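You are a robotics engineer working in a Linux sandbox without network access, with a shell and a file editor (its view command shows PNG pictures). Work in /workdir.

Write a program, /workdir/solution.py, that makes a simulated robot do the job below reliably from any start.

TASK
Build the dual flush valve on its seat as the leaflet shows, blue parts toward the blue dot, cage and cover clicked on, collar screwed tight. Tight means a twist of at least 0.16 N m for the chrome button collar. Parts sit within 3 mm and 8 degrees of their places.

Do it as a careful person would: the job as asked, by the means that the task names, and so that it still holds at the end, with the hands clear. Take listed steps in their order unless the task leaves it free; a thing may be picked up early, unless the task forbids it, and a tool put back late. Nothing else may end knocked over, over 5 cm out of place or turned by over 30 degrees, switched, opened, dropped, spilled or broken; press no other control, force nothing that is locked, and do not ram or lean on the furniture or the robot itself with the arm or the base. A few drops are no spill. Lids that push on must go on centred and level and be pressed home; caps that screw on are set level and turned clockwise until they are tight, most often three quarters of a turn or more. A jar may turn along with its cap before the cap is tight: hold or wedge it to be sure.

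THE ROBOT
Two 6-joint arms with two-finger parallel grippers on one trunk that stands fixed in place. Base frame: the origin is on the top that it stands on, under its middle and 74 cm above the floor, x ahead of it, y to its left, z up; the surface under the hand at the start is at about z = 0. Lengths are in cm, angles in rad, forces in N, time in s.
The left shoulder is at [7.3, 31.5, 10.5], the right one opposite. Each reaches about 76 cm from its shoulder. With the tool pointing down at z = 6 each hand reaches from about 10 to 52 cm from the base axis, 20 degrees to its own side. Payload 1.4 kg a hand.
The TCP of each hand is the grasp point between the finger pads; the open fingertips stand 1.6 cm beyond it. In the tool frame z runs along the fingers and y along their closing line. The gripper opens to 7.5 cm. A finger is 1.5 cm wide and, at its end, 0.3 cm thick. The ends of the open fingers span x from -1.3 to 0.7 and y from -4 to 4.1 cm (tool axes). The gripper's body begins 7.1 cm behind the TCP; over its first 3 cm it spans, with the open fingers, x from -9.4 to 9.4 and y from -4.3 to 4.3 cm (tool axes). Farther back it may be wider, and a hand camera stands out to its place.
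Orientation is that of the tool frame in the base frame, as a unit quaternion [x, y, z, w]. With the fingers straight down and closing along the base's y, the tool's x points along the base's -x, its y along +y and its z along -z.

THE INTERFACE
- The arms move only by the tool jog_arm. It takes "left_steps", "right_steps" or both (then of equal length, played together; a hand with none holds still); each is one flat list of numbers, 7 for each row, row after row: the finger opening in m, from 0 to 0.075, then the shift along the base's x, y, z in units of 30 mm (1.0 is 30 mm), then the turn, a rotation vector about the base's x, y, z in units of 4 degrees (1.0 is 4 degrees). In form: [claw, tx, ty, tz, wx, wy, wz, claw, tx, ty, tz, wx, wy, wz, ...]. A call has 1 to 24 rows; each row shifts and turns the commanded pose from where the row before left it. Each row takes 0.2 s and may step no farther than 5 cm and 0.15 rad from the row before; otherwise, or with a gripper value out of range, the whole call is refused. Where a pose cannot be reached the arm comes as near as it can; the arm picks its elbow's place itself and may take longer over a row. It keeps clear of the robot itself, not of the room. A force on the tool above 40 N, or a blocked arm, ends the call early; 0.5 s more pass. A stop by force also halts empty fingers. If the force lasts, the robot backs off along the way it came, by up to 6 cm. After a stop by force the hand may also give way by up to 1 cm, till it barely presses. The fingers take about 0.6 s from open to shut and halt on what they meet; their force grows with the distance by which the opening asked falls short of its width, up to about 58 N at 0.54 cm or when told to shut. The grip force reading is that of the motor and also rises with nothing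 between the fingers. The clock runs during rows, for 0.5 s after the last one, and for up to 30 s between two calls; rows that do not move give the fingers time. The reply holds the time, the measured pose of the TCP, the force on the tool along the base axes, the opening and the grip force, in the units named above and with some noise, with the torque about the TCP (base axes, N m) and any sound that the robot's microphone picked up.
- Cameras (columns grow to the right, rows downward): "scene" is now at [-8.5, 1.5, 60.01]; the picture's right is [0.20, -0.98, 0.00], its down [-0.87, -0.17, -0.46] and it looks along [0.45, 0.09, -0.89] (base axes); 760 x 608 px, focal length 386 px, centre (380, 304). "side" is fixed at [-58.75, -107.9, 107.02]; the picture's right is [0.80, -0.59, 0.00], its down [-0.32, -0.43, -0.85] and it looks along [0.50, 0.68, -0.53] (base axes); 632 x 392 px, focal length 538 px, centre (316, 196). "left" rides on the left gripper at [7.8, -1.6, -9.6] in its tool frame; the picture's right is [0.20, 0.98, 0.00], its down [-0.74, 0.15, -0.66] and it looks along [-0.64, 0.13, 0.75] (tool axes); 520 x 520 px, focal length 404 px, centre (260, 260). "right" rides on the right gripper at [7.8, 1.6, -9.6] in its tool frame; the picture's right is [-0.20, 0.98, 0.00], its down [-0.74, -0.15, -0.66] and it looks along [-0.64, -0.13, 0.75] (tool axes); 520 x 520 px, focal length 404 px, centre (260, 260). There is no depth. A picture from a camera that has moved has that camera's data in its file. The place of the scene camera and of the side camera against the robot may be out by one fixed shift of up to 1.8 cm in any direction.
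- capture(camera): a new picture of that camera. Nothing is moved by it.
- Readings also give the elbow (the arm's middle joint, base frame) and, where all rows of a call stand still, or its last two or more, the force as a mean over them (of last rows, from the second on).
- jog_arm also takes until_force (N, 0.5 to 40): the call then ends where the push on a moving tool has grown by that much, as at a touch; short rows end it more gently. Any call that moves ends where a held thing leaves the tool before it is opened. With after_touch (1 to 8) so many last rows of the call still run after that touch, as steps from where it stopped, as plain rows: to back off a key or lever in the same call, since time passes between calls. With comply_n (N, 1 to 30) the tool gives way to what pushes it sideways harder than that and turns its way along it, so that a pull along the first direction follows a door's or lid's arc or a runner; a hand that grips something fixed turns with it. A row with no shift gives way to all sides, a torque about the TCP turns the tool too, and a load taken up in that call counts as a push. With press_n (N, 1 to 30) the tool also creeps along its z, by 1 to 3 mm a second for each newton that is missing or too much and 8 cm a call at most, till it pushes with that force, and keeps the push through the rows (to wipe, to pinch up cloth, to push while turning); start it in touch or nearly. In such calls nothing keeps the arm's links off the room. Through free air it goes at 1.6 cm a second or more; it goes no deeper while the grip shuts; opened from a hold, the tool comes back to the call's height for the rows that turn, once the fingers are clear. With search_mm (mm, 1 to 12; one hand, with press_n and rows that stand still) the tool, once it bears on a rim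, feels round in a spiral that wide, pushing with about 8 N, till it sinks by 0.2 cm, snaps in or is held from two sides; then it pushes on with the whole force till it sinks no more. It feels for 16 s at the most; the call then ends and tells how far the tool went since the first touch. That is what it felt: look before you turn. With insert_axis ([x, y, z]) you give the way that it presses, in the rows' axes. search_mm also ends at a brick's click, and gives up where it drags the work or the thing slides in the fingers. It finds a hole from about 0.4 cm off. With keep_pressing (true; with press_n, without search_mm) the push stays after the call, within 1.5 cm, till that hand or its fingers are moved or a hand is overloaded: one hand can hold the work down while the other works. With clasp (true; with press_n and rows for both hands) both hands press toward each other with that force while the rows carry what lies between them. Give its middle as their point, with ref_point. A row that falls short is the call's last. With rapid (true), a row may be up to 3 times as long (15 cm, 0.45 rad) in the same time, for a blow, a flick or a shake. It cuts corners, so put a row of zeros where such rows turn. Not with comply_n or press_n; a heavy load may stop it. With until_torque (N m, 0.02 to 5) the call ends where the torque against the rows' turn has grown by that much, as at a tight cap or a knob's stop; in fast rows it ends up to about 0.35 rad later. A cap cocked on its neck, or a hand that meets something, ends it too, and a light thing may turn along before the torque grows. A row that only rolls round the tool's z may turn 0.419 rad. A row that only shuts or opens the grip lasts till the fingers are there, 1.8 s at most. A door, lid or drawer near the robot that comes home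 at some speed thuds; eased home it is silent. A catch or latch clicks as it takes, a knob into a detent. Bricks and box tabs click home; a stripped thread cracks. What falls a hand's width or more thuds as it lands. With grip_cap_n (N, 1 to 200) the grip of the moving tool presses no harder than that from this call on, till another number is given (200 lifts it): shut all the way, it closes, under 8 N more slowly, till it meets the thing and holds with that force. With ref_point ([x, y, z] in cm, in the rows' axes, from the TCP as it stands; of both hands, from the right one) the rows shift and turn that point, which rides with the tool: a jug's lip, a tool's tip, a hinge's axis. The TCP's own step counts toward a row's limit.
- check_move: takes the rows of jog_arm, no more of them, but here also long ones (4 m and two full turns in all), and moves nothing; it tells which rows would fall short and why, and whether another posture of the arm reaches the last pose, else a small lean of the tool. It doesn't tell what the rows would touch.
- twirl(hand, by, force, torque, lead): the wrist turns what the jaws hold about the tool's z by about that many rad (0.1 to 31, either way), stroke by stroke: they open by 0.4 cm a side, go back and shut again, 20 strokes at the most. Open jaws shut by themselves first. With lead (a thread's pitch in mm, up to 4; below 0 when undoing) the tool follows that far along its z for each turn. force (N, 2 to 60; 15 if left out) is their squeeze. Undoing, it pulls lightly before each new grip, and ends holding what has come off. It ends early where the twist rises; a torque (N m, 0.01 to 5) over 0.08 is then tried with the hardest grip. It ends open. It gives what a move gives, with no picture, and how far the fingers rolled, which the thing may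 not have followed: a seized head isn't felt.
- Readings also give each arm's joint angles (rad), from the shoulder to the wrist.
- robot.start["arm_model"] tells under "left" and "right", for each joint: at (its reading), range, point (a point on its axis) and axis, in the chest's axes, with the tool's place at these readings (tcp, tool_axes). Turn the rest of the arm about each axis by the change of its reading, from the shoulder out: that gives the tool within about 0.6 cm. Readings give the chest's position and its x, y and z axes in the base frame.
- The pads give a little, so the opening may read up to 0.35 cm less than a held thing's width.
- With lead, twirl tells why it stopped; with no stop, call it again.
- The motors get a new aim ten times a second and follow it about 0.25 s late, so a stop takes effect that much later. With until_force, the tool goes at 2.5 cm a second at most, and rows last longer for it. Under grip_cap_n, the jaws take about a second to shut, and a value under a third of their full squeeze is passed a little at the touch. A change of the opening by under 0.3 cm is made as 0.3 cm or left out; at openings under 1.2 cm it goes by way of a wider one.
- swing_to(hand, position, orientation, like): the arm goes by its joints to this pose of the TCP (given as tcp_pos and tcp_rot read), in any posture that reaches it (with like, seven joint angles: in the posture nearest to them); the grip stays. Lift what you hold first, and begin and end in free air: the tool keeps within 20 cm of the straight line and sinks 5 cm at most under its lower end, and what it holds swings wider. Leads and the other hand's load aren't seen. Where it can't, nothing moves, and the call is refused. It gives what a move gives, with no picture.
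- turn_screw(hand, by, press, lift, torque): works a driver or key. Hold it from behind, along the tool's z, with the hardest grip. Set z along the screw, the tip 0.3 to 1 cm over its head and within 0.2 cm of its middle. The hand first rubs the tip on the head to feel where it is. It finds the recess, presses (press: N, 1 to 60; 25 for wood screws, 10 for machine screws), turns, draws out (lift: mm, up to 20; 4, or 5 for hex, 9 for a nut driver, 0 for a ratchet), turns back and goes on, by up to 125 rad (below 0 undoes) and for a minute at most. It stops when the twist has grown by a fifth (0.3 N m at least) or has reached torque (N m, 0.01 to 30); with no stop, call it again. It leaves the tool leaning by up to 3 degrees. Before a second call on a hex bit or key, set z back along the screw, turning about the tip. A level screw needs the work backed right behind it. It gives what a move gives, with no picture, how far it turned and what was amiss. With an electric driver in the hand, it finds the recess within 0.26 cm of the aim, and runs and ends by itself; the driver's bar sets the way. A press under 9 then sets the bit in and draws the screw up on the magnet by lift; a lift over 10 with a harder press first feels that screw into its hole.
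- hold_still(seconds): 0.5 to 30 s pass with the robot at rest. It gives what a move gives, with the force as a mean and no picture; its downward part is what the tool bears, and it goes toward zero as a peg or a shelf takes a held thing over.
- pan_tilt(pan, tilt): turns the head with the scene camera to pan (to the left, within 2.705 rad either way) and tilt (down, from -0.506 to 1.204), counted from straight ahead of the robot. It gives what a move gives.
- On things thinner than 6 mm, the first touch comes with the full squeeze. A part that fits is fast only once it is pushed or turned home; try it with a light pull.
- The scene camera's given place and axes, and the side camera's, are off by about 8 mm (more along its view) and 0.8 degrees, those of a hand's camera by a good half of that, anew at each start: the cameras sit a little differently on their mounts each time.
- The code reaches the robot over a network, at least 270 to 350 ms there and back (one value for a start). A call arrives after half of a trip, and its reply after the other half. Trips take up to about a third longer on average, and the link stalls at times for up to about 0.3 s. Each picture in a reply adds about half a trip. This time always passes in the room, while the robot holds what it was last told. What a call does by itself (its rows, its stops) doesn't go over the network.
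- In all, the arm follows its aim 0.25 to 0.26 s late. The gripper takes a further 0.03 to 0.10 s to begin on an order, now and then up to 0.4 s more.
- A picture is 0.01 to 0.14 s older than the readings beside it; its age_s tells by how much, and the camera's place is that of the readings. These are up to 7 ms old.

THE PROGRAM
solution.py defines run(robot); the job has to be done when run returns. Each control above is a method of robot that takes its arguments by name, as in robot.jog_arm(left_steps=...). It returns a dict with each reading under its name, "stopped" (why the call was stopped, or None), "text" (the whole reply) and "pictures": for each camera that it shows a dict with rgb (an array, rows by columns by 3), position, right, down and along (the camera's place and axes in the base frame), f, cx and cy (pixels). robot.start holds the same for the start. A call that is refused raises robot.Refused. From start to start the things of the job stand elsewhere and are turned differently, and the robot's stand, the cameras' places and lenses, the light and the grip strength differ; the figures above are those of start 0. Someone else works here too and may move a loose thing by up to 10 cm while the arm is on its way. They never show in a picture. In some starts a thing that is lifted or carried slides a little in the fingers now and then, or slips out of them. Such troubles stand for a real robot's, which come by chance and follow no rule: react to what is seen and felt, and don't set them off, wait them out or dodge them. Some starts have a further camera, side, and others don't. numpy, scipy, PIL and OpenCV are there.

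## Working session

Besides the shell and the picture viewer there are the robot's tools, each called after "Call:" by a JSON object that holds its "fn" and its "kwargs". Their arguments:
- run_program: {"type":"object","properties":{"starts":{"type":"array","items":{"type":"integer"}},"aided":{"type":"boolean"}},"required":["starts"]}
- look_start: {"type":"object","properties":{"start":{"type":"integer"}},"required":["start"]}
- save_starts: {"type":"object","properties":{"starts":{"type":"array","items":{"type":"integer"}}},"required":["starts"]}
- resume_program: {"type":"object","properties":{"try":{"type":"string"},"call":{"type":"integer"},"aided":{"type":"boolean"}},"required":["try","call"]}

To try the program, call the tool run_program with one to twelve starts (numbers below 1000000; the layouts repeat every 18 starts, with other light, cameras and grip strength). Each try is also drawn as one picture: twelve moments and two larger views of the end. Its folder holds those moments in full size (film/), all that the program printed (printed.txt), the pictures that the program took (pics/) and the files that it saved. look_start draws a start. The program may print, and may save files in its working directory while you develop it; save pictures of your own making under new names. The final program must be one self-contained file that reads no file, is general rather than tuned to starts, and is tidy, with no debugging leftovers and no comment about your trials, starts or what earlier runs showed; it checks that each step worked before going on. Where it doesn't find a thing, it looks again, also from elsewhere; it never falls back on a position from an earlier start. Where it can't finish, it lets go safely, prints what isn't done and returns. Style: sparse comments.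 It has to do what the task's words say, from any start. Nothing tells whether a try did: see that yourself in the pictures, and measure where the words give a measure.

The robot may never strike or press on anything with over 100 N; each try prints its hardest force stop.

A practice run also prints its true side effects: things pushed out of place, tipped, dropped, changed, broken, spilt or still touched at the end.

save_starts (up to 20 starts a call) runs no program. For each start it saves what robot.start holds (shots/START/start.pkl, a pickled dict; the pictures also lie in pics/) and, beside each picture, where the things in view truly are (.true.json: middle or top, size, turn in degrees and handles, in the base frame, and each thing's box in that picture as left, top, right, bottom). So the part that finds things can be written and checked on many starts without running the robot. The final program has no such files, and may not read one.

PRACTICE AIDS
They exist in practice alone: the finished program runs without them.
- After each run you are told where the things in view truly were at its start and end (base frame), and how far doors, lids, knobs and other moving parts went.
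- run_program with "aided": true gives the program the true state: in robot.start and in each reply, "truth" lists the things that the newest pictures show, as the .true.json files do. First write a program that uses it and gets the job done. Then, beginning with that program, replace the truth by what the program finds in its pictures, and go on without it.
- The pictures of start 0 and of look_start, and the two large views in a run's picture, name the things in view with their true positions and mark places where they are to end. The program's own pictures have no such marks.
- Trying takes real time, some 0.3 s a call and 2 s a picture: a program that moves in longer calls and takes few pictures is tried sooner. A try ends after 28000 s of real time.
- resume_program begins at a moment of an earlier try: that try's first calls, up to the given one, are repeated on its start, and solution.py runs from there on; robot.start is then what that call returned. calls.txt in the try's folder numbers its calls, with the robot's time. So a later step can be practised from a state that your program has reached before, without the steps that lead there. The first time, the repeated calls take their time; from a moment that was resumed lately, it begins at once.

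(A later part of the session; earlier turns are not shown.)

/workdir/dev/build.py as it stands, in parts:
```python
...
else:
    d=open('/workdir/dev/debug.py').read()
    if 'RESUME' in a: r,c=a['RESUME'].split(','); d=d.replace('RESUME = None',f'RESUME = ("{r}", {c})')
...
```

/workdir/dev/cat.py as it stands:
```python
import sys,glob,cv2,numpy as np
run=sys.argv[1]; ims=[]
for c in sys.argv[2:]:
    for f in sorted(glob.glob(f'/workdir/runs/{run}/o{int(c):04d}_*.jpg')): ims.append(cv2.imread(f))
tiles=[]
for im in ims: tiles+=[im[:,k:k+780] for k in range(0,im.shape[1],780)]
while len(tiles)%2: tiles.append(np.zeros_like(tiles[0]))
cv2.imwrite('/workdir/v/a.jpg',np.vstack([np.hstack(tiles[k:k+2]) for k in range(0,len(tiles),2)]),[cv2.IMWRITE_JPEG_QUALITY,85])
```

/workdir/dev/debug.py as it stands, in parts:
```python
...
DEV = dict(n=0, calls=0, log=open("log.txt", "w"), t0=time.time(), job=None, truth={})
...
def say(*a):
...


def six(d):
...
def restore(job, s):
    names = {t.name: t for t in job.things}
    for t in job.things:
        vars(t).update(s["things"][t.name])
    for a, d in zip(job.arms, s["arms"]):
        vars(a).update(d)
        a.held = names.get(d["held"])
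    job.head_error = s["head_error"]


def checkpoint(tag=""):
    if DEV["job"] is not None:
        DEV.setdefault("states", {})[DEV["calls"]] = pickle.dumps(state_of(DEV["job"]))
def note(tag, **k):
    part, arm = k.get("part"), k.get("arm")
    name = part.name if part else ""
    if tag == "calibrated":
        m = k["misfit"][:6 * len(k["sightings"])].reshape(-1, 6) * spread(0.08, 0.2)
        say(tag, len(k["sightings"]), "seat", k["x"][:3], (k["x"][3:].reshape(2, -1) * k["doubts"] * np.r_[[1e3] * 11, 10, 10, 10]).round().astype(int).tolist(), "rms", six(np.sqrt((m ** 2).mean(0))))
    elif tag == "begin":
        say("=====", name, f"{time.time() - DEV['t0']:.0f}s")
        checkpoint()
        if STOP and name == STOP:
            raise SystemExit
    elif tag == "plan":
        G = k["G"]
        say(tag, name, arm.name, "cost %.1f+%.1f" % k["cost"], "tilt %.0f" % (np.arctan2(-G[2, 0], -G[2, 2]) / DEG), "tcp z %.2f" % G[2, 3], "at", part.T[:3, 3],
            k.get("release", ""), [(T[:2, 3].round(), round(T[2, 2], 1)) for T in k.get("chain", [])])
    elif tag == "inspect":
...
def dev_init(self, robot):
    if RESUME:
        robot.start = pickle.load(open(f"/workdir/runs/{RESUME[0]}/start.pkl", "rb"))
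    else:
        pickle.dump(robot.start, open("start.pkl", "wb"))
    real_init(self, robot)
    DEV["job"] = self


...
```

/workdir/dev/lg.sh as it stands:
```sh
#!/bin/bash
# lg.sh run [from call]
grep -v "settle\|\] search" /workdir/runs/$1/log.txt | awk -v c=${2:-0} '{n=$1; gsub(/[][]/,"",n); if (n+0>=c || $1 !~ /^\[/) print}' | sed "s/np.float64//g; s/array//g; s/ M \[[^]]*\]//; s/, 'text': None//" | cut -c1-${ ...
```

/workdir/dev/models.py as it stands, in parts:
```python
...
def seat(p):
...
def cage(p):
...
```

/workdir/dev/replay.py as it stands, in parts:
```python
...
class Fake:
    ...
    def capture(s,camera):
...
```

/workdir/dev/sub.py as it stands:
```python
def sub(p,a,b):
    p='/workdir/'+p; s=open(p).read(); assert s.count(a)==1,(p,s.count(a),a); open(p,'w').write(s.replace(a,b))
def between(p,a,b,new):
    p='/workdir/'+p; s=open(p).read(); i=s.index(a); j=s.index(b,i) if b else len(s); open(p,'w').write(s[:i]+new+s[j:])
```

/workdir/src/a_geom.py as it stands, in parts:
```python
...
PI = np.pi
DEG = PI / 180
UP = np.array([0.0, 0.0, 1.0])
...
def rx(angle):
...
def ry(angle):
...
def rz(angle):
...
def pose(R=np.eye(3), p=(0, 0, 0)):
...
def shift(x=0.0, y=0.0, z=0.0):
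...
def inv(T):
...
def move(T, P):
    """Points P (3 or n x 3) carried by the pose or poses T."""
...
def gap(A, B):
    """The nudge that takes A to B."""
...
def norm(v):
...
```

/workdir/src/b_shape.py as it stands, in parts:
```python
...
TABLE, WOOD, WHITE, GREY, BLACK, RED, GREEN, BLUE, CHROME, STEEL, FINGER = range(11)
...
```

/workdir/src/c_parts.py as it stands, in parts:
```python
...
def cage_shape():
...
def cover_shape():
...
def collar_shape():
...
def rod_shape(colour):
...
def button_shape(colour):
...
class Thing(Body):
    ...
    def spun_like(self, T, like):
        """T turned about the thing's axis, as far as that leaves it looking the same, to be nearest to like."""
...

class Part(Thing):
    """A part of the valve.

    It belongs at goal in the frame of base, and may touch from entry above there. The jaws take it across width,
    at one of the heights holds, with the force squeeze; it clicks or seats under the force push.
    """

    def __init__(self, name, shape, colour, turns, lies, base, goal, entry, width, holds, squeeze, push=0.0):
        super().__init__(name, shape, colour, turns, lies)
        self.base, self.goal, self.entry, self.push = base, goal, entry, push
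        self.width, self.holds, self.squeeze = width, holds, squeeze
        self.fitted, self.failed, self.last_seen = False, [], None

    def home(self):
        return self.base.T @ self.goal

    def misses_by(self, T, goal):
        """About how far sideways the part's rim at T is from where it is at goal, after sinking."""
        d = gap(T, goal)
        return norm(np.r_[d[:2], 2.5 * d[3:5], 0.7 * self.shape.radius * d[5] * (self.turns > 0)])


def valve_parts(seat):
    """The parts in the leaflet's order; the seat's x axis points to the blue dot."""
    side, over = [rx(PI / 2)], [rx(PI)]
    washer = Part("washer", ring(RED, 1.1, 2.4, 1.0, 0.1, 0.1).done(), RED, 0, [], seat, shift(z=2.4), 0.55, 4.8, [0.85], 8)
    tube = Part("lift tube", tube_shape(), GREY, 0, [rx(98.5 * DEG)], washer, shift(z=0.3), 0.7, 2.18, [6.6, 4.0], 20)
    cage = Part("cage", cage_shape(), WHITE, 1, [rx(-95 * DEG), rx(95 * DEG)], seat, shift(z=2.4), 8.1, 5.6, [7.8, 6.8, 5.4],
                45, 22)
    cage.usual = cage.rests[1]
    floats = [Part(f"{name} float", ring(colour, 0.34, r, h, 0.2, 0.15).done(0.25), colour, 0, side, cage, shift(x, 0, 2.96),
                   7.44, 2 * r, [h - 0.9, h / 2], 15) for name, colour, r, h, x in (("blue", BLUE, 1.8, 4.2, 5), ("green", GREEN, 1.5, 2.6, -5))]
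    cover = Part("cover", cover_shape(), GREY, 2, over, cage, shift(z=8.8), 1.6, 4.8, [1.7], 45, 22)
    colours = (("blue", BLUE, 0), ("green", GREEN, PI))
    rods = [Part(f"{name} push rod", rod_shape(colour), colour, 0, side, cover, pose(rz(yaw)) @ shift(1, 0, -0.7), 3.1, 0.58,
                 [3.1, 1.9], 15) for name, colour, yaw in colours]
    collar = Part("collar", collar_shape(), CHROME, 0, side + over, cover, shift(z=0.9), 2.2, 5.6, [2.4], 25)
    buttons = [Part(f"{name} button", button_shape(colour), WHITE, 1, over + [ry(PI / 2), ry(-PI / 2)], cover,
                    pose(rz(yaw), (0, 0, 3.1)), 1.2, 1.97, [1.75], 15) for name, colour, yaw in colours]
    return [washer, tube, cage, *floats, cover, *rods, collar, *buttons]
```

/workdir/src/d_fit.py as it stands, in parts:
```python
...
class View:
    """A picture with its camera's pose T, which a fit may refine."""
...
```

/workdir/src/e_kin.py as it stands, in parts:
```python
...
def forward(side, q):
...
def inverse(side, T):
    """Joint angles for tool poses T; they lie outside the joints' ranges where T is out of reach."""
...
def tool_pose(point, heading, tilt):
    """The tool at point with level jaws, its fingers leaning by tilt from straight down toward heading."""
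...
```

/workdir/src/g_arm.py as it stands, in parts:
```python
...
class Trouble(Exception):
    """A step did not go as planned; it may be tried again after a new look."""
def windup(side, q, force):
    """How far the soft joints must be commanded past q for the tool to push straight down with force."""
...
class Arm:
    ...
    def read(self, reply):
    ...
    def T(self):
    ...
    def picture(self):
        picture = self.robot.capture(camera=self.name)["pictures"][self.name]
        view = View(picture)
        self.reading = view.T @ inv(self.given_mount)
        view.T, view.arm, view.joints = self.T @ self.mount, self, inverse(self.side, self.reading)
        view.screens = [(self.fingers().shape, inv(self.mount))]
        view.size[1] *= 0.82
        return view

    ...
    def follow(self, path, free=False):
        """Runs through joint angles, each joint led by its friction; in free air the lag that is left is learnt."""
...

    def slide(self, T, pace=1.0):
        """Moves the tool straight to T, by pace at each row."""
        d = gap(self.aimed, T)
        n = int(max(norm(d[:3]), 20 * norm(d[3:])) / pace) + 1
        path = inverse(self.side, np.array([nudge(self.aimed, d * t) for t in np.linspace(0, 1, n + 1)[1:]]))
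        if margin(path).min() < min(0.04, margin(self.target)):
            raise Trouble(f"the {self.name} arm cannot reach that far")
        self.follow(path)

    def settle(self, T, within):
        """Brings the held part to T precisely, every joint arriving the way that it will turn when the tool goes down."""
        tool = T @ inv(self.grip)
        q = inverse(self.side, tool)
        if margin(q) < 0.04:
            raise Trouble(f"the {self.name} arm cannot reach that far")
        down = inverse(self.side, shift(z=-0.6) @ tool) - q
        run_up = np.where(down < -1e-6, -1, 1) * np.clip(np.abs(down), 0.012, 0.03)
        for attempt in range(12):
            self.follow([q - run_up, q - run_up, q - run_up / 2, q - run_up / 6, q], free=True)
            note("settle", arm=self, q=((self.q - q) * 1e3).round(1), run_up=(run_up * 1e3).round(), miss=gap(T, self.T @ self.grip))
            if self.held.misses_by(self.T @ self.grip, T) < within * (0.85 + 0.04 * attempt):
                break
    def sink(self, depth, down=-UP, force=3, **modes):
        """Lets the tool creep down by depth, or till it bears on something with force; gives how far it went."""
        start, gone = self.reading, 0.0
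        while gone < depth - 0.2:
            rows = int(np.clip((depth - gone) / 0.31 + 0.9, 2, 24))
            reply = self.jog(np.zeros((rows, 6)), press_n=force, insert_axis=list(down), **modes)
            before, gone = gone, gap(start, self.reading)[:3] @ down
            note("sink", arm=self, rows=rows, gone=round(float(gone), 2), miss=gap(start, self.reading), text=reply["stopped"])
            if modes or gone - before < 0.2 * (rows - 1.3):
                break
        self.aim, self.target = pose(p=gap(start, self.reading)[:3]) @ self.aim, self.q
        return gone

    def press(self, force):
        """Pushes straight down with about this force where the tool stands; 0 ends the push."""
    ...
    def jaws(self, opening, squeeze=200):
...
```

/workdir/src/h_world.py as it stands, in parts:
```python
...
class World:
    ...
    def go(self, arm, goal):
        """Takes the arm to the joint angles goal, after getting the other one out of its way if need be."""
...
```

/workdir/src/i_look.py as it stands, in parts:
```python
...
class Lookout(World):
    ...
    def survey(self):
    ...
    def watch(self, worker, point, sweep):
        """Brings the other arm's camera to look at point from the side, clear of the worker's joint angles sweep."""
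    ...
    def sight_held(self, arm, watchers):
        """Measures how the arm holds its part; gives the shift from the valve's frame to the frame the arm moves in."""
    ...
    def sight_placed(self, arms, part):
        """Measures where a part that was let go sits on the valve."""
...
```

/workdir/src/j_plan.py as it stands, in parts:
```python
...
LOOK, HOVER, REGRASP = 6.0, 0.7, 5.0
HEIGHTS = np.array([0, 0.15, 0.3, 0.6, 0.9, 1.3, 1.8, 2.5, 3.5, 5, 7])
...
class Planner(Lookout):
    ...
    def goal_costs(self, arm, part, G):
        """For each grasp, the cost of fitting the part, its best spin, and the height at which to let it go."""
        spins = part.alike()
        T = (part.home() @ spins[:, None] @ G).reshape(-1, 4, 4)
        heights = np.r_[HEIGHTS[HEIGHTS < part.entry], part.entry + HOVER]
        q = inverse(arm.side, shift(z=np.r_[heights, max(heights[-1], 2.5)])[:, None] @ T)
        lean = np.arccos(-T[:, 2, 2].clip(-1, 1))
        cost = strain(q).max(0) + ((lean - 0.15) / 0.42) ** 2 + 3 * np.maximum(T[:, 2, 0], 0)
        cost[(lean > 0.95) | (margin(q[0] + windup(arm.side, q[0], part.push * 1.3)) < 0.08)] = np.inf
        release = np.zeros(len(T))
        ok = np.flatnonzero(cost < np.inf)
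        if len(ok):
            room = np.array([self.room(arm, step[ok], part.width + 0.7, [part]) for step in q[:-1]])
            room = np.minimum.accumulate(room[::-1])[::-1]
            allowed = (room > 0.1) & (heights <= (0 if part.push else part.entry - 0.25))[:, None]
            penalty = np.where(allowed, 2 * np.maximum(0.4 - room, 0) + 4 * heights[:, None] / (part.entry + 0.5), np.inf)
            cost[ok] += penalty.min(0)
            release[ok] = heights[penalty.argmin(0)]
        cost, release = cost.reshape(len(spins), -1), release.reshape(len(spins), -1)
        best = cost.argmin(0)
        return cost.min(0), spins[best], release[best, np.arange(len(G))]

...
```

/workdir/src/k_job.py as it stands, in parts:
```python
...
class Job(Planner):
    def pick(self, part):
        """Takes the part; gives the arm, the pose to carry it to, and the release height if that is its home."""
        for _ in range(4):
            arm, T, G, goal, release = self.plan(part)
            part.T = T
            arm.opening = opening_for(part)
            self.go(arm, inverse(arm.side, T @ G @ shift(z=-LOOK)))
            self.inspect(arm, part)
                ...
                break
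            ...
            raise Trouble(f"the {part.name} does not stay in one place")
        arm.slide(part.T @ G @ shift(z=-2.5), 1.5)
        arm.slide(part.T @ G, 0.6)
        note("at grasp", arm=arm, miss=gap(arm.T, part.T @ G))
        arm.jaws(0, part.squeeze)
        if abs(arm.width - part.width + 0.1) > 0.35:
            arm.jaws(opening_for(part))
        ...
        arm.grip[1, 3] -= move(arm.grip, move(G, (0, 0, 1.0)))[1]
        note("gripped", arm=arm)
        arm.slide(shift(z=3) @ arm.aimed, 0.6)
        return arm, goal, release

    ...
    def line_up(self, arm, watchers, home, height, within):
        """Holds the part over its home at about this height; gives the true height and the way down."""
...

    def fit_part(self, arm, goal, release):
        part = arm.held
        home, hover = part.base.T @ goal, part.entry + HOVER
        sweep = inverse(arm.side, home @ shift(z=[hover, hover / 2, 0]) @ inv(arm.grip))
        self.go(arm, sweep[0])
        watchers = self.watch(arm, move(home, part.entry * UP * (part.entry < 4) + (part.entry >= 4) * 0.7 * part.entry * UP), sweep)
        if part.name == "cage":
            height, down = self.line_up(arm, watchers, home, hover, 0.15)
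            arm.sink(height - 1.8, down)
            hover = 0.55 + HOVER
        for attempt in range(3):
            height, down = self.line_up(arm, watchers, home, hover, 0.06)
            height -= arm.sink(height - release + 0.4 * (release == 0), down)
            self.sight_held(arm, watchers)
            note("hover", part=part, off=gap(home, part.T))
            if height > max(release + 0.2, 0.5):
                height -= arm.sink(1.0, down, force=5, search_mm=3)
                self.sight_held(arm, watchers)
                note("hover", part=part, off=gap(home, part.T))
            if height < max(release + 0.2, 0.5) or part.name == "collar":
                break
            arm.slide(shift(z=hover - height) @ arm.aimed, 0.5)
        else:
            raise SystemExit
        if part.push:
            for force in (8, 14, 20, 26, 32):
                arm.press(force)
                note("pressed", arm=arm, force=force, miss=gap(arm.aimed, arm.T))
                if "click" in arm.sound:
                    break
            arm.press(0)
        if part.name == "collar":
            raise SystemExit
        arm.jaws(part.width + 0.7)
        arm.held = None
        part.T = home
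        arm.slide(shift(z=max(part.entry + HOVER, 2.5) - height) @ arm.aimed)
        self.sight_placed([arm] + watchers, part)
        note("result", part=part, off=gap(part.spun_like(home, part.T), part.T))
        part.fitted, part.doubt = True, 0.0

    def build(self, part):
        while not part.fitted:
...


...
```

```bash
cd /workdir && cat > /tmp/x1.py <<'EOF'
def real_run(robot):
    job = Job(robot); job.survey()
    arm = job.arms[0]
    def cmp(tag):
        rep = robot.hold_still(seconds=0.5); arm.read(rep); r0 = arm.reading
        v = View(robot.capture(camera="left")["pictures"]["left"])
        j = np.array(rep["left_joint angles"])
        say(tag, "pic-read (tool)", six(gap(np.eye(4), inv(r0) @ v.T @ inv(arm.given_mount))), "base", six(gap(r0, v.T @ inv(arm.given_mount))), "w", arm.width, "dq", ((inverse(arm.side, r0) - j[[0,1,3,4,5,6]]) * 1e3).round(1))
    for h, t, z, w in ((0, 0.2, 14, 7.5), (0, 0.2, 14, 3), (0, 0.2, 14, 0), (-1, 0.3, 14, 3), (-1, 0.3, 14, 7.5), (-2, 0.3, 18, 7.5), (-2, 0.3, 12, 7.5), (-1.5, 0.0, 12, 7.5), (0.5, 0.0, 12, 7.5)):
        q = inverse(arm.side, tool_pose(job.seat.T[:3,3]+[0,0,z], h, t))
        if np.abs(q - arm.target).max() > 0.01:
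            job.go(arm, q)
        arm.jaws(w)
        cmp((h, t, z, w))
EOF
python3 dev/build.py RESUME=017_start0,59 EXTRA=/tmp/x1.py
```

```text
1957 lines
```

Call:
{"fn": "resume_program", "kwargs": {"try": "017_start0", "call": 59}}

```text
start 0: the program ran to its end; ended at 219 s after 34 calls; force stops 0; side effects: none; picture: runs/021_start0/film.png
truly, at the start (base frame, cm): red valve washer middle [21.2, 47.9, 0.5], turned -165.0 degrees; grey lift tube middle [39.7, 27.7, 3.9], turned 123.0 degrees; blue float middle [15.9, 6.0, 2.1], turned -40.0 degrees; green float middle [14.7, 19.5, 1.3], turned 11.0 degrees; blue push rod middle [22.3, -4.6, 2.5], turned -90.0 degrees; blue dotted button middle [20.5, 39.5, 1.1], turned 121.0 degrees; green push rod middle [22.3, -8.8, 2.5], turned -90.0 degrees; green dotted button middle [31.3, -0.9, 1.1], turned 161.0 degrees; valve cage middle [47.7, -20.1, 3.1], turned -129.0 degrees; grey valve cover middle [38.1, 49.5, 1.2], turned -151.0 degrees; chrome button collar middle [3.4, 10.0, 1.7], turned 144.0 degrees
truly, at the end (base frame, cm): red valve washer middle [21.2, 47.9, 0.5], turned -165.0 degrees; grey lift tube middle [39.7, 27.7, 3.9], turned 123.0 degrees; blue float middle [15.9, 6.0, 2.1], turned -40.0 degrees; green float middle [14.7, 19.5, 1.3], turned 11.0 degrees; blue push rod middle [22.3, -4.6, 2.5], turned -90.0 degrees; blue dotted button middle [20.5, 39.5, 1.1], turned 121.0 degrees; green push rod middle [22.3, -8.8, 2.5], turned -90.0 degrees; green dotted button middle [31.3, -0.9, 1.1], turned 161.0 degrees; valve cage middle [47.7, -20.1, 3.1], turned -129.0 degrees; grey valve cover middle [38.1, 49.5, 1.2], turned -151.0 degrees; chrome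 button collar middle [3.4, 10.0, 1.7], turned 144.0 degrees; valve leaflet middle [57.9, 24.6, 13.3], turned -89.0 degrees
```

```bash
cd /workdir && cat runs/021_start0/log.txt | cut -c1-300
```

```text
[63] (0, 0.2, 14, 7.5) pic-read (tool) [0.0 -0.4 0.3mm -0.1 0.1 0.0deg] base [0.1 -0.4 -0.3mm 0.1 0.1 0.0deg] w 7.5 dq [ 0.  -2.2  1.3 -0.5 -1.3 -1.2]
[66] (0, 0.2, 14, 3) pic-read (tool) [0.0 -0.4 0.1mm -0.0 0.0 0.0deg] base [-0.0 -0.4 -0.1mm 0.0 0.0 -0.0deg] w 3.06 dq [-0.1 -1.6  0.6 -0.5  0.7 -1.3]
[69] (0, 0.2, 14, 0) pic-read (tool) [-0.1 -0.4 0.3mm -0.0 0.0 0.0deg] base [0.1 -0.4 -0.2mm 0.0 0.0 -0.0deg] w 0.0 dq [ 0.1 -1.9  0.9 -0.4 -1.3 -1.1]
[73] (-1, 0.3, 14, 3) pic-read (tool) [1.1 -0.2 -0.1mm 0.1 -0.0 0.0deg] base [-0.8 0.8 -0.3mm -0.1 0.1 -0.1deg] w 3.01 dq [-0.3  0.5  0.8  0.2  1.7 -0. ]
[76] (-1, 0.3, 14, 7.5) pic-read (tool) [1.1 -0.2 -0.5mm 0.1 -0.1 0.0deg] base [-0.8 0.9 0.1mm -0.1 0.0 -0.0deg] w 7.5 dq [ 1.   1.6 -0.8  0.8  1.   0.8]
[80] (-2, 0.3, 18, 7.5) pic-read (tool) [2.1 -0.9 -0.1mm 0.2 -0.1 -0.0deg] base [-0.2 2.2 -0.4mm -0.1 0.2 -0.0deg] w 7.5 dq [ 2.4 -2.2  0.4 -0.6  1.2  1.8]
[84] (-2, 0.3, 12, 7.5) pic-read (tool) [1.7 -1.3 -0.4mm 0.2 -0.0 0.0deg] base [-0.5 2.1 -0.1mm 0.0 0.2 -0.0deg] w 7.5 dq [ 0.8 -0.7  0.3 -0.3 -1.2  0.5]
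[88] (-1.5, 0.0, 12, 7.5) pic-read (tool) [1.9 -0.6 0.1mm 0.1 0.0 0.0deg] base [-0.8 1.8 -0.1mm 0.0 0.1 -0.0deg] w 7.5 dq [ 0.9 -0.6 -1.   0.9 -1.1  0.5]
[93] (0.5, 0.0, 12, 7.5) pic-read (tool) [-0.5 -1.0 0.0mm 0.1 -0.1 -0.0deg] base [0.9 -0.6 -0.1mm 0.0 -0.1 0.0deg] w 7.5 dq [ 0.7  0.2  0.3  1.2  0.7 -0.7]
[93] end 19s
```

```bash
cd /workdir && cat > /tmp/e1.py <<'EOF'
exec(open('/workdir/dev/sub.py').read())
sub('src/g_arm.py','''        picture = self.robot.capture(camera=self.name)["pictures"][self.name]
        view = View(picture)
        self.reading = view.T @ inv(self.given_mount)
        view.T, view.arm, view.joints = self.T @ self.mount, self, inverse(self.side, self.reading)
''','''        view = View(self.robot.capture(camera=self.name)["pictures"][self.name], self.T @ self.mount)
        view.arm, view.joints = self, inverse(self.side, self.reading)
''')
sub('src/g_arm.py','def slide(self, T, pace=1.0):','def slide(self, T, pace=1.0, free=False):')
sub('src/g_arm.py','''            raise Trouble(f"the {self.name} arm cannot reach that far")
        self.follow(path)
''','''            raise Trouble(f"the {self.name} arm cannot reach that far")
        self.follow(path, free)

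    def reach(self, T):
        """Runs the open fingers in to T along their own direction, once more if they end too deep or too shallow."""
        self.slide(T @ shift(z=-2.5), 1.5, free=True)
        for _ in range(3):
            self.slide(T @ shift(z=-1.0), 0.6, free=True)
            self.slide(T, 0.35, free=True)
            miss = gap(T, self.T)[:3] @ T[:3, :3]
            note("reach", arm=self, miss=gap(T, self.T))
            if norm(miss / (0.3, 0.4, 0.15)) < 1:
                break
        return norm(miss) < 0.5
''')
sub('src/k_job.py','''        arm.slide(part.T @ G @ shift(z=-2.5), 1.5)
        arm.slide(part.T @ G, 0.6)
        note("at grasp", arm=arm, miss=gap(arm.T, part.T @ G))
        arm.jaws(0, part.squeeze)
''','''        arm.reach(part.T @ G)
        arm.jaws(0, part.squeeze)
        note("gripped", arm=arm)
''')
sub('src/k_job.py','''        note("gripped", arm=arm)
        arm.slide(shift(z=3)''','''        arm.slide(shift(z=3)''')
sub('src/k_job.py','if "click" in arm.sound:','if "heard: snap" in arm.sound:')
sub('dev/debug.py','''    else:
        pickle.dump(robot.start, open("start.pkl", "wb"))''','''    pickle.dump(robot.start, open("start.pkl", "wb"))''')
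EOF
python3 /tmp/e1.py && cp runs/017_start0/start.pkl runs/018_start0/ && python3 dev/build.py RESUME=018_start0,276
```

```text
1949 lines
```

Call:
{"fn": "resume_program", "kwargs": {"try": "018_start0", "call": 276}}

```text
start 0: the program ran to its end; ended at 842 s after 110 calls; force stops 0; side effects: valve full rod is still touched; picture: runs/022_start0/film.png
truly, at the start (base frame, cm): red valve washer middle [21.2, 47.9, 0.5], turned -165.0 degrees; grey lift tube middle [39.7, 27.7, 3.9], turned 123.0 degrees; blue float middle [15.9, 6.0, 2.1], turned -40.0 degrees; green float middle [14.7, 19.5, 1.3], turned 11.0 degrees; blue push rod middle [22.3, -4.6, 2.5], turned -90.0 degrees; blue dotted button middle [20.5, 39.5, 1.1], turned 121.0 degrees; green push rod middle [22.3, -8.8, 2.5], turned -90.0 degrees; green dotted button middle [31.3, -0.9, 1.1], turned 161.0 degrees; valve cage middle [47.7, -20.1, 3.1], turned -129.0 degrees; grey valve cover middle [38.1, 49.5, 1.2], turned -151.0 degrees; chrome button collar middle [3.4, 10.0, 1.7], turned 144.0 degrees
truly, at the end (base frame, cm): red valve washer middle [28.3, 16.7, 2.9], turned 122.0 degrees; grey lift tube middle [28.3, 16.7, 6.7], turned 94.0 degrees; blue float middle [28.3, 21.8, 7.5], turned -51.0 degrees; green float middle [28.3, 11.8, 6.7], turned -61.0 degrees; blue push rod middle [28.4, 15.7, 14.7], turned -44.0 degrees; blue dotted button middle [20.5, 39.5, 1.1], turned 121.0 degrees; green push rod middle [22.3, -8.8, 2.5], turned -90.0 degrees; green dotted button middle [31.3, -0.9, 1.1], turned 161.0 degrees; valve cage middle [28.3, 16.8, 7.6], turned -90.0 degrees; grey valve cover middle [28.3, 16.8, 12.4], turned 90.0 degrees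; chrome button collar middle [3.4, 10.0, 1.7], turned 144.0 degrees; valve leaflet middle [57.9, 24.6, 13.3], turned -89.0 degrees
```

```bash
cd /workdir && dev/lg.sh 022_start0 0 200
```

```text
[276] ===== washer 168s
[276] ===== lift tube 168s
[276] ===== cage 168s
[276] ===== blue float 168s
[276] ===== green float 168s
[276] ===== cover 168s
[276] plan cover left cost 0.6+0.1 tilt 15 tcp z 3.03 at [37.92 50.71 -0.  ] 0.0 []
[279] inspect cover score 0.69 edges 0.76 347 moved [-3.8 6.7 3.2mm 1.9 0.1 0.8deg] z 0.32
[282]   reach {} [0.5 -0.1 -1.6mm 0.3 -0.0 0.1deg] F [-1.3 -0.6  1. ] w 6.96 
[284]   reach {} [-2.1 0.4 1.0mm -0.0 0.2 0.1deg] F [0.8 0.6 1.7] w 6.96 
[285]   gripped {}  F [-0.52 -0.57  0.53] w 4.66 
[291] held cover own 0.58/344 0.49/98 base 0.56/193 0.66/177 grip [1.2 0.1 -0.0mm -0.0 0.2 0.5deg] local [-0.7 1.3 0.1mm -0.7 -0.7 -0.1deg]
[291]   hover cover [-0.9 1.6 -2.1mm 0.8 0.8 -0.4deg]
[294] held cover own 0.57/345 0.50/97 base 0.58/193 0.65/176 grip [0.0 -0.0 -0.0mm -0.0 0.0 0.0deg] local [-0.3 1.2 -0.0mm -0.5 -0.8 -0.0deg]
[294]   hover cover [-0.7 0.1 -2.0mm 0.0 0.4 -0.5deg]
[302] held cover own 0.58/344 0.49/100 base 0.58/203 0.67/180 grip [0.0 0.0 -0.0mm -0.0 -0.0 0.0deg] local [-0.7 1.4 0.2mm -0.5 -0.9 -0.0deg]
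[302]   hover cover [0.6 -0.0 0.1mm 0.0 0.1 0.0deg]
[303]   sink {'rows': 9, 'gone': 2.13} [-0.5 -0.3 -21.3mm -0.3 -0.6 0.1deg] F [ 2.3  -1.03  2.35] w 4.64 
[304]   sink {'rows': 2, 'gone': 2.14} [-0.6 -0.4 -21.4mm -0.3 -0.8 0.1deg] F [ 1.38 -0.69  4.53] w 4.64 
[306] held cover own 0.58/345 0.48/102 base 0.61/202 0.61/149 grip [0.2 -0.0 -0.1mm -0.1 0.1 0.0deg] local [-0.5 1.1 -0.3mm -0.5 -0.9 0.0deg]
[306]   hover cover [0.1 -0.1 1.9mm -0.1 -0.6 0.1deg]
[307]   pressed {'force': 8} [0.1 1.3 -1.1mm 0.1 0.2 0.1deg] F [ 1.   -0.92 12.76] w 4.64 
[308]   pressed {'force': 14} [-0.2 1.1 -1.7mm 0.1 0.3 -0.0deg] F [ 0.18 -0.57 17.72] w 4.64 
[309]   pressed {'force': 20} [-1.4 1.5 -2.8mm 0.3 0.5 -0.1deg] F [ 0.79 -0.5  20.76] w 4.64 
[310]    REPLY None ['heard: snap']
[310]   pressed {'force': 26} [-2.3 2.6 -7.6mm 0.7 1.2 0.1deg] F [ 1.17 -0.95 24.04] w 4.64 ['heard: snap']
[315] placed cover own 0.63/377 0.57/129 base 0.58/149 0.61/145
[315]   result cover [-0.1 0.1 0.6mm -0.2 -0.6 0.1deg]
[315] ===== blue push rod 201s
[315] plan blue push rod left cost 0.6+1.2 tilt 20 tcp z 4.42 at [23.47 -3.88  0.6 ] 0.9 []
[319] inspect blue push rod score 0.47 edges 0.66 31 moved [0.4 -0.1 0.0mm 1.8 2.0 -0.0deg] z 0.57
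[322]   reach {} [0.2 0.3 0.0mm -0.3 -0.1 0.0deg] F [-0.3  0.  -0.1] w 2.74 
[323]   gripped {}  F [-0.02  0.87  1.27] w 0.5 
[329] held blue push rod own 0.68/45 0.46/20 base 0.66/373 0.62/125 grip [1.4 0.2 -2.6mm -0.5 -3.1 0.2deg] local [0.2 1.7 0.6mm -0.5 -0.7 0.2deg]
[329]   hover blue push rod [-1.7 0.4 -1.1mm -0.3 -2.0 -0.0deg]
[332] held blue push rod own 0.76/45 0.47/18 base 0.66/382 0.63/127 grip [0.2 0.0 -0.6mm -0.2 1.2 0.1deg] local [-0.2 1.4 0.3mm -0.5 -0.7 0.1deg]
[332]   hover blue push rod [0.1 0.0 1.1mm 0.8 1.2 0.0deg]
[333]   sink {'rows': 10, 'gone': 2.31} [-0.5 -0.3 -23.1mm -0.3 -0.7 -0.0deg] F [ 2.31 -1.18  2.93] w 0.5 
[334]   sink {'rows': 3, 'gone': 2.32} [-0.5 -0.3 -23.2mm -0.3 -0.9 -0.0deg] F [ 1.32 -0.49  5.3 ] w 0.5 
[336] held blue push rod own 0.50/25 0.57/5 base 0.64/373 0.64/121 grip [0.2 0.1 0.3mm -0.2 1.0 0.1deg] local [-0.1 1.2 -0.0mm -0.4 -0.7 0.1deg]
[336]   hover blue push rod [-0.1 -0.1 15.5mm 1.0 1.2 0.2deg]
[337]   sink {'rows': 4, 'gone': 0.06} [0.4 0.1 -0.6mm -0.6 -0.7 -0.3deg] F [-1.38  0.84  7.39] w 0.5 ['the left tool went since the first touch: [0.01, 0.02, -0.01]']
[339] held blue push rod own 0.59/22 0.65/5 base 0.63/372 0.61/122 grip [0.1 -0.6 1.3mm 1.6 -1.2 -0.5deg] local [0.3 1.1 -0.6mm -0.4 -0.5 0.2deg]
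[339]   hover blue push rod [0.6 -0.9 14.2mm -1.6 -0.1 -0.2deg]
[342] held blue push rod own 0.66/29 0.61/9 base 0.65/383 0.61/125 grip [0.7 -0.1 0.1mm 0.4 1.5 -0.1deg] local [0.4 1.4 0.1mm -0.5 -0.6 0.2deg]
[342]   hover blue push rod [0.1 -0.5 -18.2mm -0.2 3.2 0.0deg]
[351] held blue push rod own 0.70/48 0.43/17 base 0.66/379 0.65/127 grip [-1.2 0.6 -1.2mm -1.8 -3.1 0.5deg] local [-0.3 1.3 0.7mm -0.4 -0.7 0.1deg]
[351]   hover blue push rod [0.6 0.1 -0.2mm -0.2 -3.7 -0.0deg]
[354] held blue push rod own 0.76/46 0.50/17 base 0.65/382 0.65/127 grip [0.3 -0.0 -0.6mm -0.0 1.8 0.0deg] local [-0.2 1.4 0.5mm -0.4 -0.7 0.1deg]
[354]   hover blue push rod [-0.1 0.2 0.1mm 0.8 1.5 0.0deg]
[355]   sink {'rows': 10, 'gone': 2.26} [-0.5 -0.3 -22.6mm -0.4 -0.7 0.1deg] F [ 2.16 -0.83  3.29] w 0.5 
[356]   sink {'rows': 3, 'gone': 2.26} [-0.5 -0.4 -22.6mm -0.4 -0.7 0.1deg] F [ 1.4  -0.17  5.15] w 0.5 
[358] held blue push rod own 0.51/21 0.64/5 base 0.65/373 0.62/121 grip [0.5 -0.3 1.8mm 1.0 0.1 -0.3deg] local [-0.3 1.1 -0.1mm -0.4 -0.6 0.1deg]
[358]   hover blue push rod [-0.1 -0.4 14.0mm -0.5 1.3 0.2deg]
[359]   sink {'rows': 4, 'gone': 0.04} [0.6 0.1 -0.4mm -0.6 -0.5 -0.6deg] F [-1.32  0.7   7.31] w 0.5 ['the left tool went since the first touch: [0.02, 0.01, -0.01]']
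[361] held blue push rod own 0.55/22 0.58/5 base 0.65/374 0.63/121 grip [0.1 -0.3 -0.0mm 0.9 0.4 -0.3deg] local [0.2 1.0 -0.5mm -0.3 -0.5 0.1deg]
[361]   hover blue push rod [0.1 -1.0 13.9mm -1.8 1.5 -0.4deg]
[364] held blue push rod own 0.65/28 0.64/9 base 0.65/382 0.62/126 grip [1.0 0.2 0.2mm -0.3 2.3 0.1deg] local [0.5 2.0 0.0mm -0.5 -0.6 0.4deg]
[364]   hover blue push rod [-0.3 -0.1 -18.4mm 0.4 5.1 0.0deg]
[374] held blue push rod own 0.72/44 0.49/18 base 0.67/378 0.63/128 grip [-1.7 0.4 -1.5mm -1.3 -4.2 0.4deg] local [-0.1 1.2 0.4mm -0.3 -0.6 0.2deg]
[374]   hover blue push rod [1.3 1.2 1.2mm -0.9 -4.3 -0.0deg]
[378] held blue push rod own 0.74/47 0.43/17 base 0.65/380 0.63/127 grip [-0.2 0.1 0.1mm -0.5 -1.0 0.1deg] local [-0.4 1.4 0.3mm -0.5 -0.7 0.2deg]
[378]   hover blue push rod [0.5 0.1 0.3mm 0.2 -1.3 -0.0deg]
[379]   sink {'rows': 10, 'gone': 2.26} [0.1 -0.6 -22.6mm -0.4 -0.6 -0.0deg] F [ 2.24 -0.9   2.62] w 0.5 
[380]   sink {'rows': 3, 'gone': 2.27} [0.0 -0.8 -22.7mm -0.4 -0.6 -0.0deg] F [ 0.89 -0.33  5.01] w 0.5 
[382] held blue push rod own 0.55/22 0.53/5 base 0.64/373 0.63/120 grip [0.1 -0.2 0.9mm 0.9 0.5 -0.2deg] local [-0.2 1.0 0.1mm -0.4 -0.7 0.1deg]
[382]   hover blue push rod [0.5 -0.7 14.5mm -0.8 -1.0 0.3deg]
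[383]   sink {'rows': 4, 'gone': 0.07} [0.4 0.0 -0.7mm -0.6 -0.8 -0.3deg] F [-1.38  0.81  7.21] w 0.5 ['the left tool went since the first touch: [0.01, 0.02, -0.01]']
[385] held blue push rod own 0.56/22 0.50/5 base 0.63/372 0.64/121 grip [-0.0 -0.2 0.2mm 0.7 0.3 -0.2deg] local [0.2 0.7 -0.5mm -0.3 -0.6 -0.0deg]
[385]   hover blue push rod [1.1 -1.1 14.2mm -2.0 -1.3 0.1deg]
[386] end 301s
```

```bash
cd /workdir && python3 dev/cat.py 022_start0 332 336; ls v | head -50
```

```text
a.jpg
a.png
b.png
h.png
leaf.png
m0.png
m1.png
m2.png
```

View /workdir/v/a.jpg

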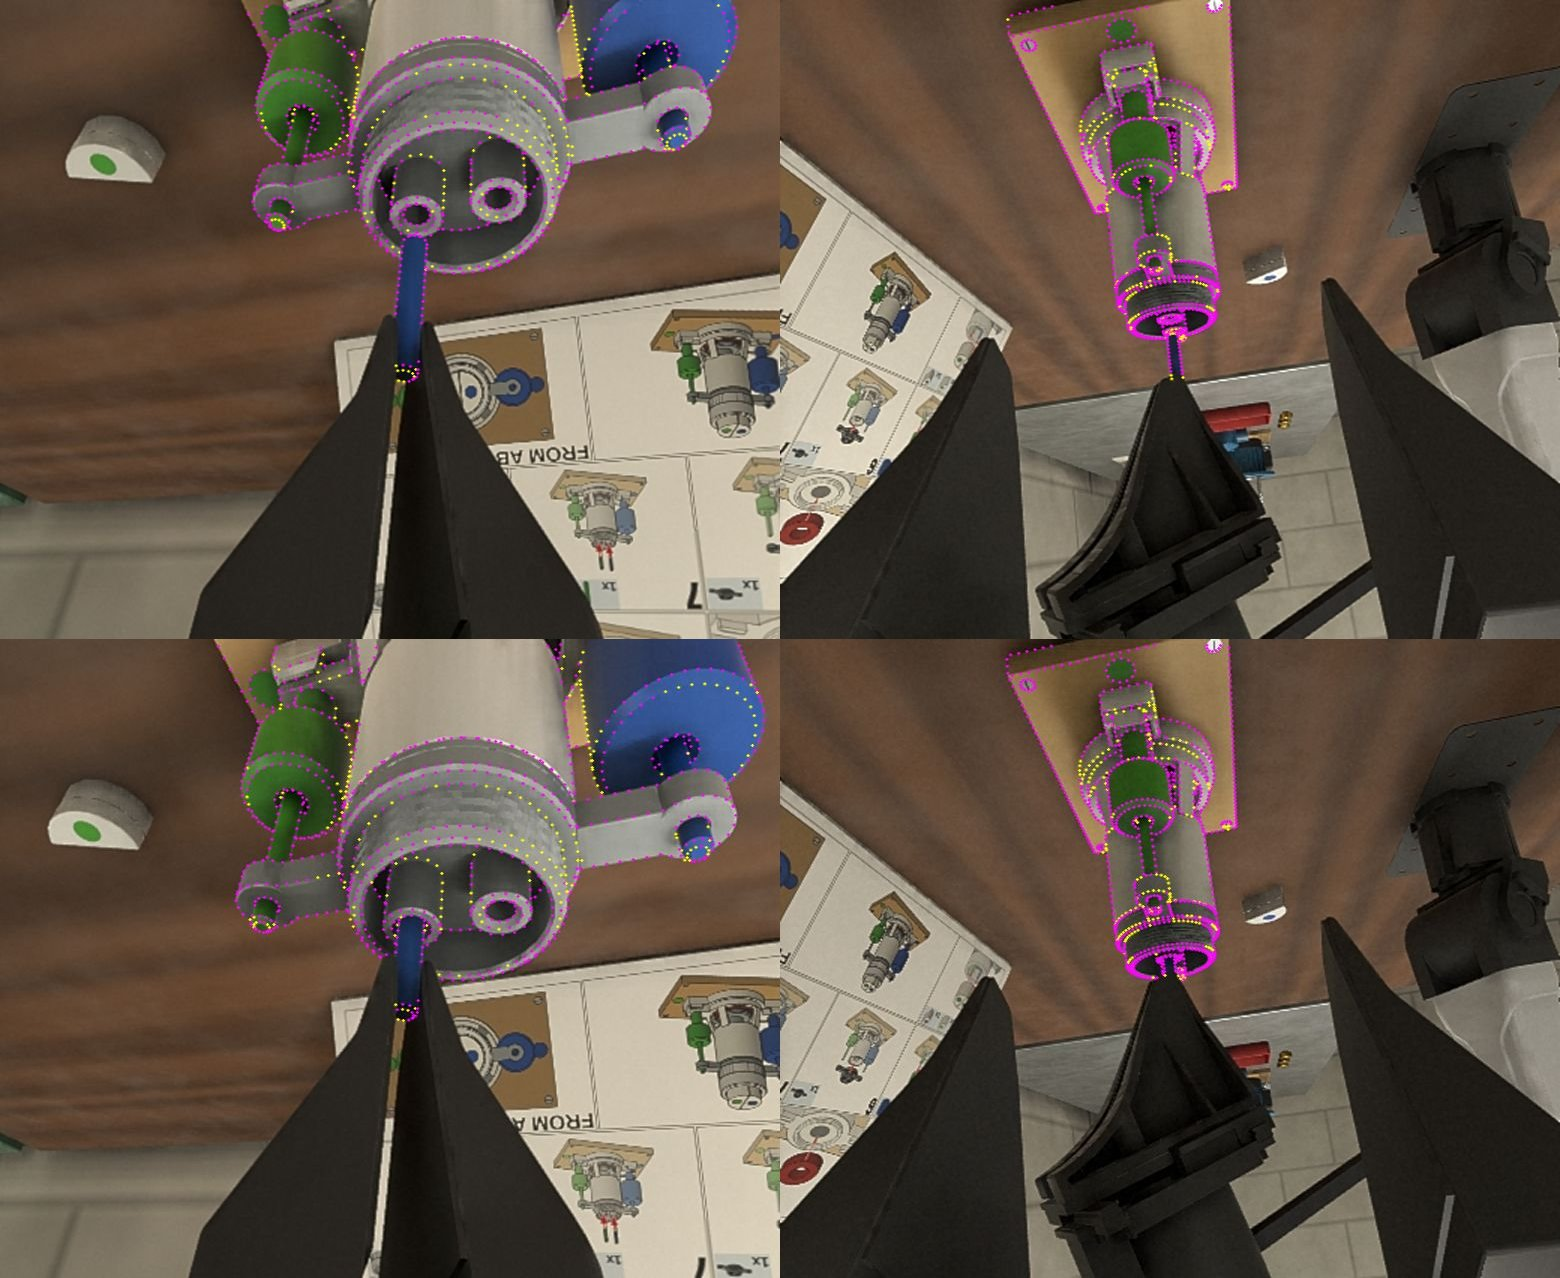

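View /workdir/v/leaf.png

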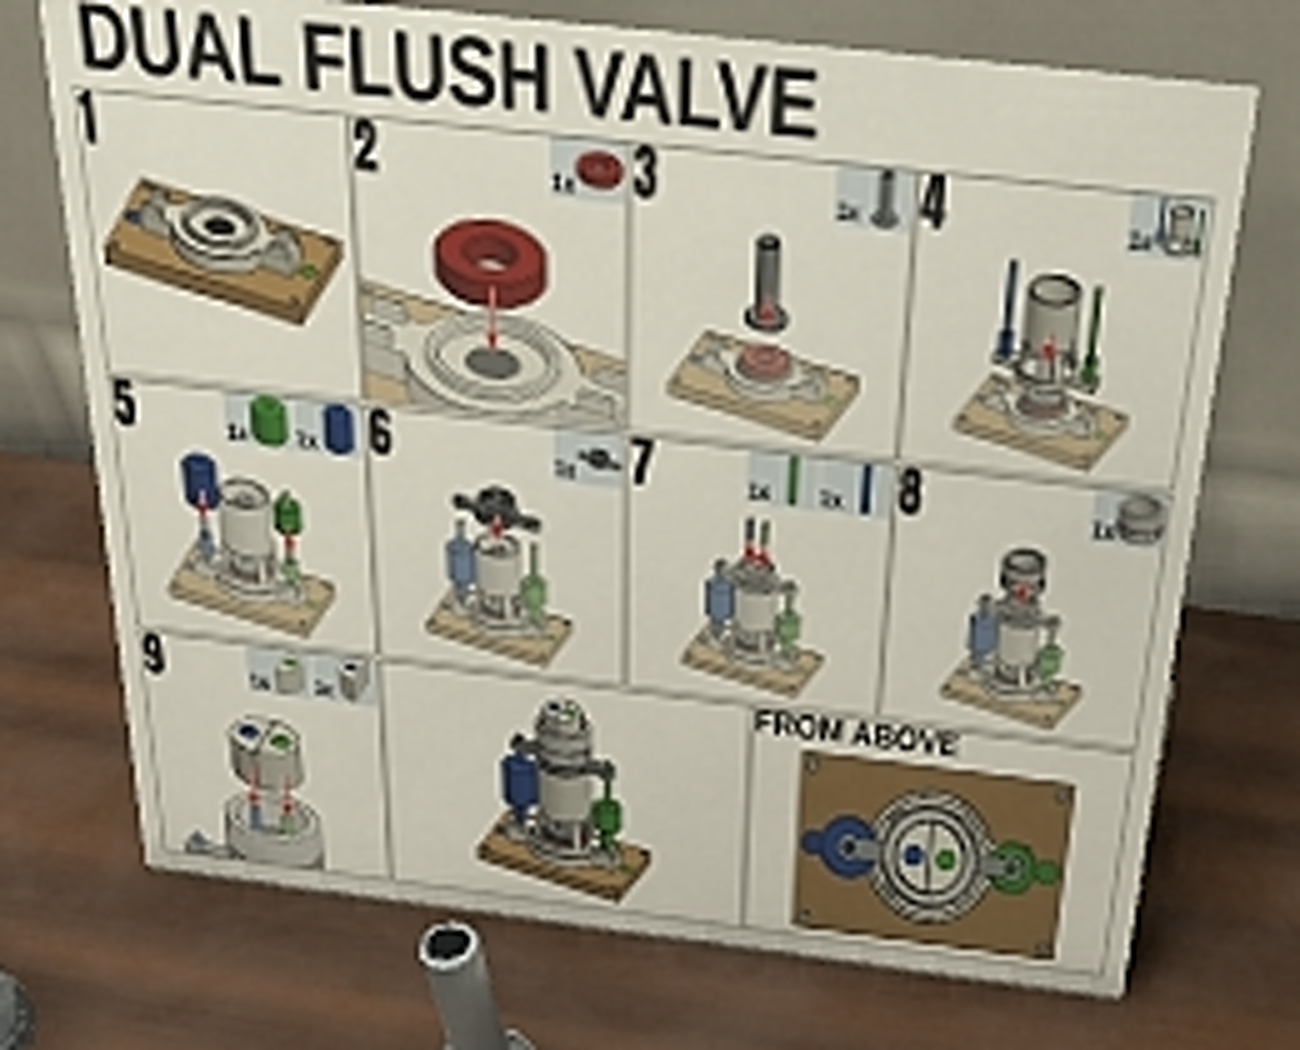

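```bash
cd /workdir && cat > /tmp/e1.py <<'EOF'
exec(open('/workdir/dev/sub.py').read())
between('src/c_parts.py','class Part(Thing):','    def home(self)','''class Part(Thing):
    """A part of the valve.

    It belongs at goal in the frame of base. It is clear of the valve from clear above there, and its close fit begins
    at entry. The jaws take it across width, at one of the heights holds, with the force squeeze; it clicks under push.
    """

    def __init__(self, name, shape, colour, turns, lies, base, goal, entry, width, holds, squeeze, clear=0.0, push=0.0):
        super().__init__(name, shape, colour, turns, lies)
        self.base, self.goal, self.entry, self.clear, self.push = base, goal, entry, max(entry, clear), push
        self.width, self.holds, self.squeeze = width, holds, squeeze
        self.fitted, self.failed, self.last_seen = False, [], None

''')
between('src/c_parts.py','    cage = Part(','    cage.usual','''    cage = Part("cage", cage_shape(), WHITE, 1, [rx(-95 * DEG), rx(95 * DEG)], seat, shift(z=2.4), 0.55, 5.6, [7.8, 6.8, 5.4],
                45, clear=8.1, push=26)
''')
between('src/c_parts.py','    cover = Part(','    return [washer','''    cover = Part("cover", cover_shape(), GREY, 2, over, cage, shift(z=8.8), 1.6, 4.8, [1.7], 45, push=26)
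    colours = (("blue", BLUE, 0), ("green", GREEN, PI))
    rods = [Part(f"{name} push rod", rod_shape(colour), colour, 0, side, cover, pose(rz(yaw)) @ shift(1, 0, 0.8), 1.6, 0.58,
                 [3.1, 1.9], 15) for name, colour, yaw in colours]
    collar = Part("collar", collar_shape(), CHROME, 0, side + over, cover, shift(z=0.9), 1.4, 5.6, [2.4], 25, clear=3.8)
    buttons = [Part(f"{name} button", button_shape(colour), WHITE, 1, over + [ry(PI / 2), ry(-PI / 2)], cover,
                    pose(rz(yaw), (0, 0, 3.4)), 1.25, 1.97, [1.85], 15) for name, colour, yaw in colours]
''')
sub('src/j_plan.py','heights = np.r_[HEIGHTS[HEIGHTS < part.entry], part.entry + HOVER]','heights = np.r_[HEIGHTS[HEIGHTS < part.clear], part.clear + HOVER]')
sub('src/g_arm.py','''        self.aim, self.target = pose(p=gap(start, self.reading)[:3]) @ self.aim, self.q
        return gone
''','''        self.target = self.q
        wound = forward(self.side, self.target + windup(self.side, self.target, np.clip(self.force[2] - 1.3, 0, 8)))
        self.aim = pose(p=gap(start, self.reading)[:3] + UP * gap(self.aimed, wound)[2]) @ self.aim
        return gone
''')
between('src/k_job.py','    def fit_part(self','    def build(self','''    def fit_part(self, arm, goal, release):
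        part = arm.held
        home, hover = part.base.T @ goal, part.entry + HOVER
        sweep = inverse(arm.side, home @ shift(z=np.linspace(part.clear + HOVER, 0, 3)) @ inv(arm.grip))
        self.go(arm, sweep[0])
        watchers = self.watch(arm, move(home, UP * (part.entry + part.clear) / 2.5), sweep)
        if part.clear > part.entry:
            height, down = self.line_up(arm, watchers, home, part.clear + HOVER, 0.15)
            arm.sink(height - hover - 0.4, down)
        for attempt in range(3):
            height, down = self.line_up(arm, watchers, home, hover, 0.06)
            height -= arm.sink(height - release + 0.4 * (release == 0), down)
            self.sight_held(arm, watchers)
            note("hover", part=part, off=gap(home, part.T))
            if height > max(release + 0.2, 0.5) and part.name != "collar":
                height -= arm.sink(1.0, down, force=5, search_mm=3)
                self.sight_held(arm, watchers)
                note("hover", part=part, off=gap(home, part.T))
            if height < max(release + 0.2, 0.5) or part.name == "collar":
                break
            arm.slide(shift(z=hover - height) @ arm.aimed, 0.5, free=True)
        else:
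            raise SystemExit
        if part.push:
            for force in (8, 14, 20, 26, 32):
                arm.press(force)
                note("pressed", arm=arm, force=force, miss=gap(arm.aimed, arm.T))
                if "heard: snap" in arm.sound:
                    break
        arm.press(0)
        note("eased", arm=arm, miss=gap(arm.aimed, arm.T))
        if part.name == "collar":
            raise SystemExit
        arm.jaws(part.width + 0.7)
        note("opened", arm=arm, miss=gap(arm.aimed, arm.T))
        arm.held = None
        part.T = home
        arm.slide(shift(z=max(part.entry + HOVER, 2.5) - height) @ arm.aimed, free=True)
        self.sight_placed([arm] + watchers, part)
        note("result", part=part, off=gap(part.spun_like(home, part.T), part.T))
        part.T = part.spun_like(part.T, part.home())
        part.fitted, part.doubt = True, 0.0

''')
sub('dev/debug.py','''    job.head_error = s["head_error"]
''','''    job.head_error = s["head_error"]
    for p in job.parts:
        if p.fitted:
            p.T = p.spun_like(p.T, p.home())
''')
sub('dev/debug.py','''        say("=====", name, f"{time.time() - DEV['t0']:.0f}s")''','''        if part.fitted:
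            return
        say("=====", name, f"{time.time() - DEV['t0']:.0f}s")''')
EOF
python3 /tmp/e1.py && python3 dev/build.py RESUME=022_start0,315
```

```text
1958 lines
```

Call:
{"fn": "resume_program", "kwargs": {"try": "022_start0", "call": 315}}

```text
start 0: the program ran to its end; ended at 697 s after 10 calls; force stops 0; side effects: none; picture: runs/023_start0/film.png
truly, at the start (base frame, cm): red valve washer middle [21.2, 47.9, 0.5], turned -165.0 degrees; grey lift tube middle [39.7, 27.7, 3.9], turned 123.0 degrees; blue float middle [15.9, 6.0, 2.1], turned -40.0 degrees; green float middle [14.7, 19.5, 1.3], turned 11.0 degrees; blue push rod middle [22.3, -4.6, 2.5], turned -90.0 degrees; blue dotted button middle [20.5, 39.5, 1.1], turned 121.0 degrees; green push rod middle [22.3, -8.8, 2.5], turned -90.0 degrees; green dotted button middle [31.3, -0.9, 1.1], turned 161.0 degrees; valve cage middle [47.7, -20.1, 3.1], turned -129.0 degrees; grey valve cover middle [38.1, 49.5, 1.2], turned -151.0 degrees; chrome button collar middle [3.4, 10.0, 1.7], turned 144.0 degrees
truly, at the end (base frame, cm): red valve washer middle [28.3, 16.7, 2.9], turned 122.0 degrees; grey lift tube middle [28.3, 16.7, 6.7], turned 94.0 degrees; blue float middle [28.3, 21.8, 7.5], turned -51.0 degrees; green float middle [28.3, 11.8, 6.7], turned -61.0 degrees; blue push rod middle [22.3, -4.6, 2.5], turned -90.0 degrees; blue dotted button middle [20.5, 39.5, 1.1], turned 121.0 degrees; green push rod middle [22.3, -8.8, 2.5], turned -90.0 degrees; green dotted button middle [31.3, -0.9, 1.1], turned 161.0 degrees; valve cage middle [28.3, 16.8, 7.6], turned -90.0 degrees; grey valve cover middle [28.3, 16.8, 12.4], turned 90.0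 degrees; chrome button collar middle [3.4, 10.0, 1.7], turned 144.0 degrees
<run_path>.Trouble: the jaws did not close on the blue push rod
```

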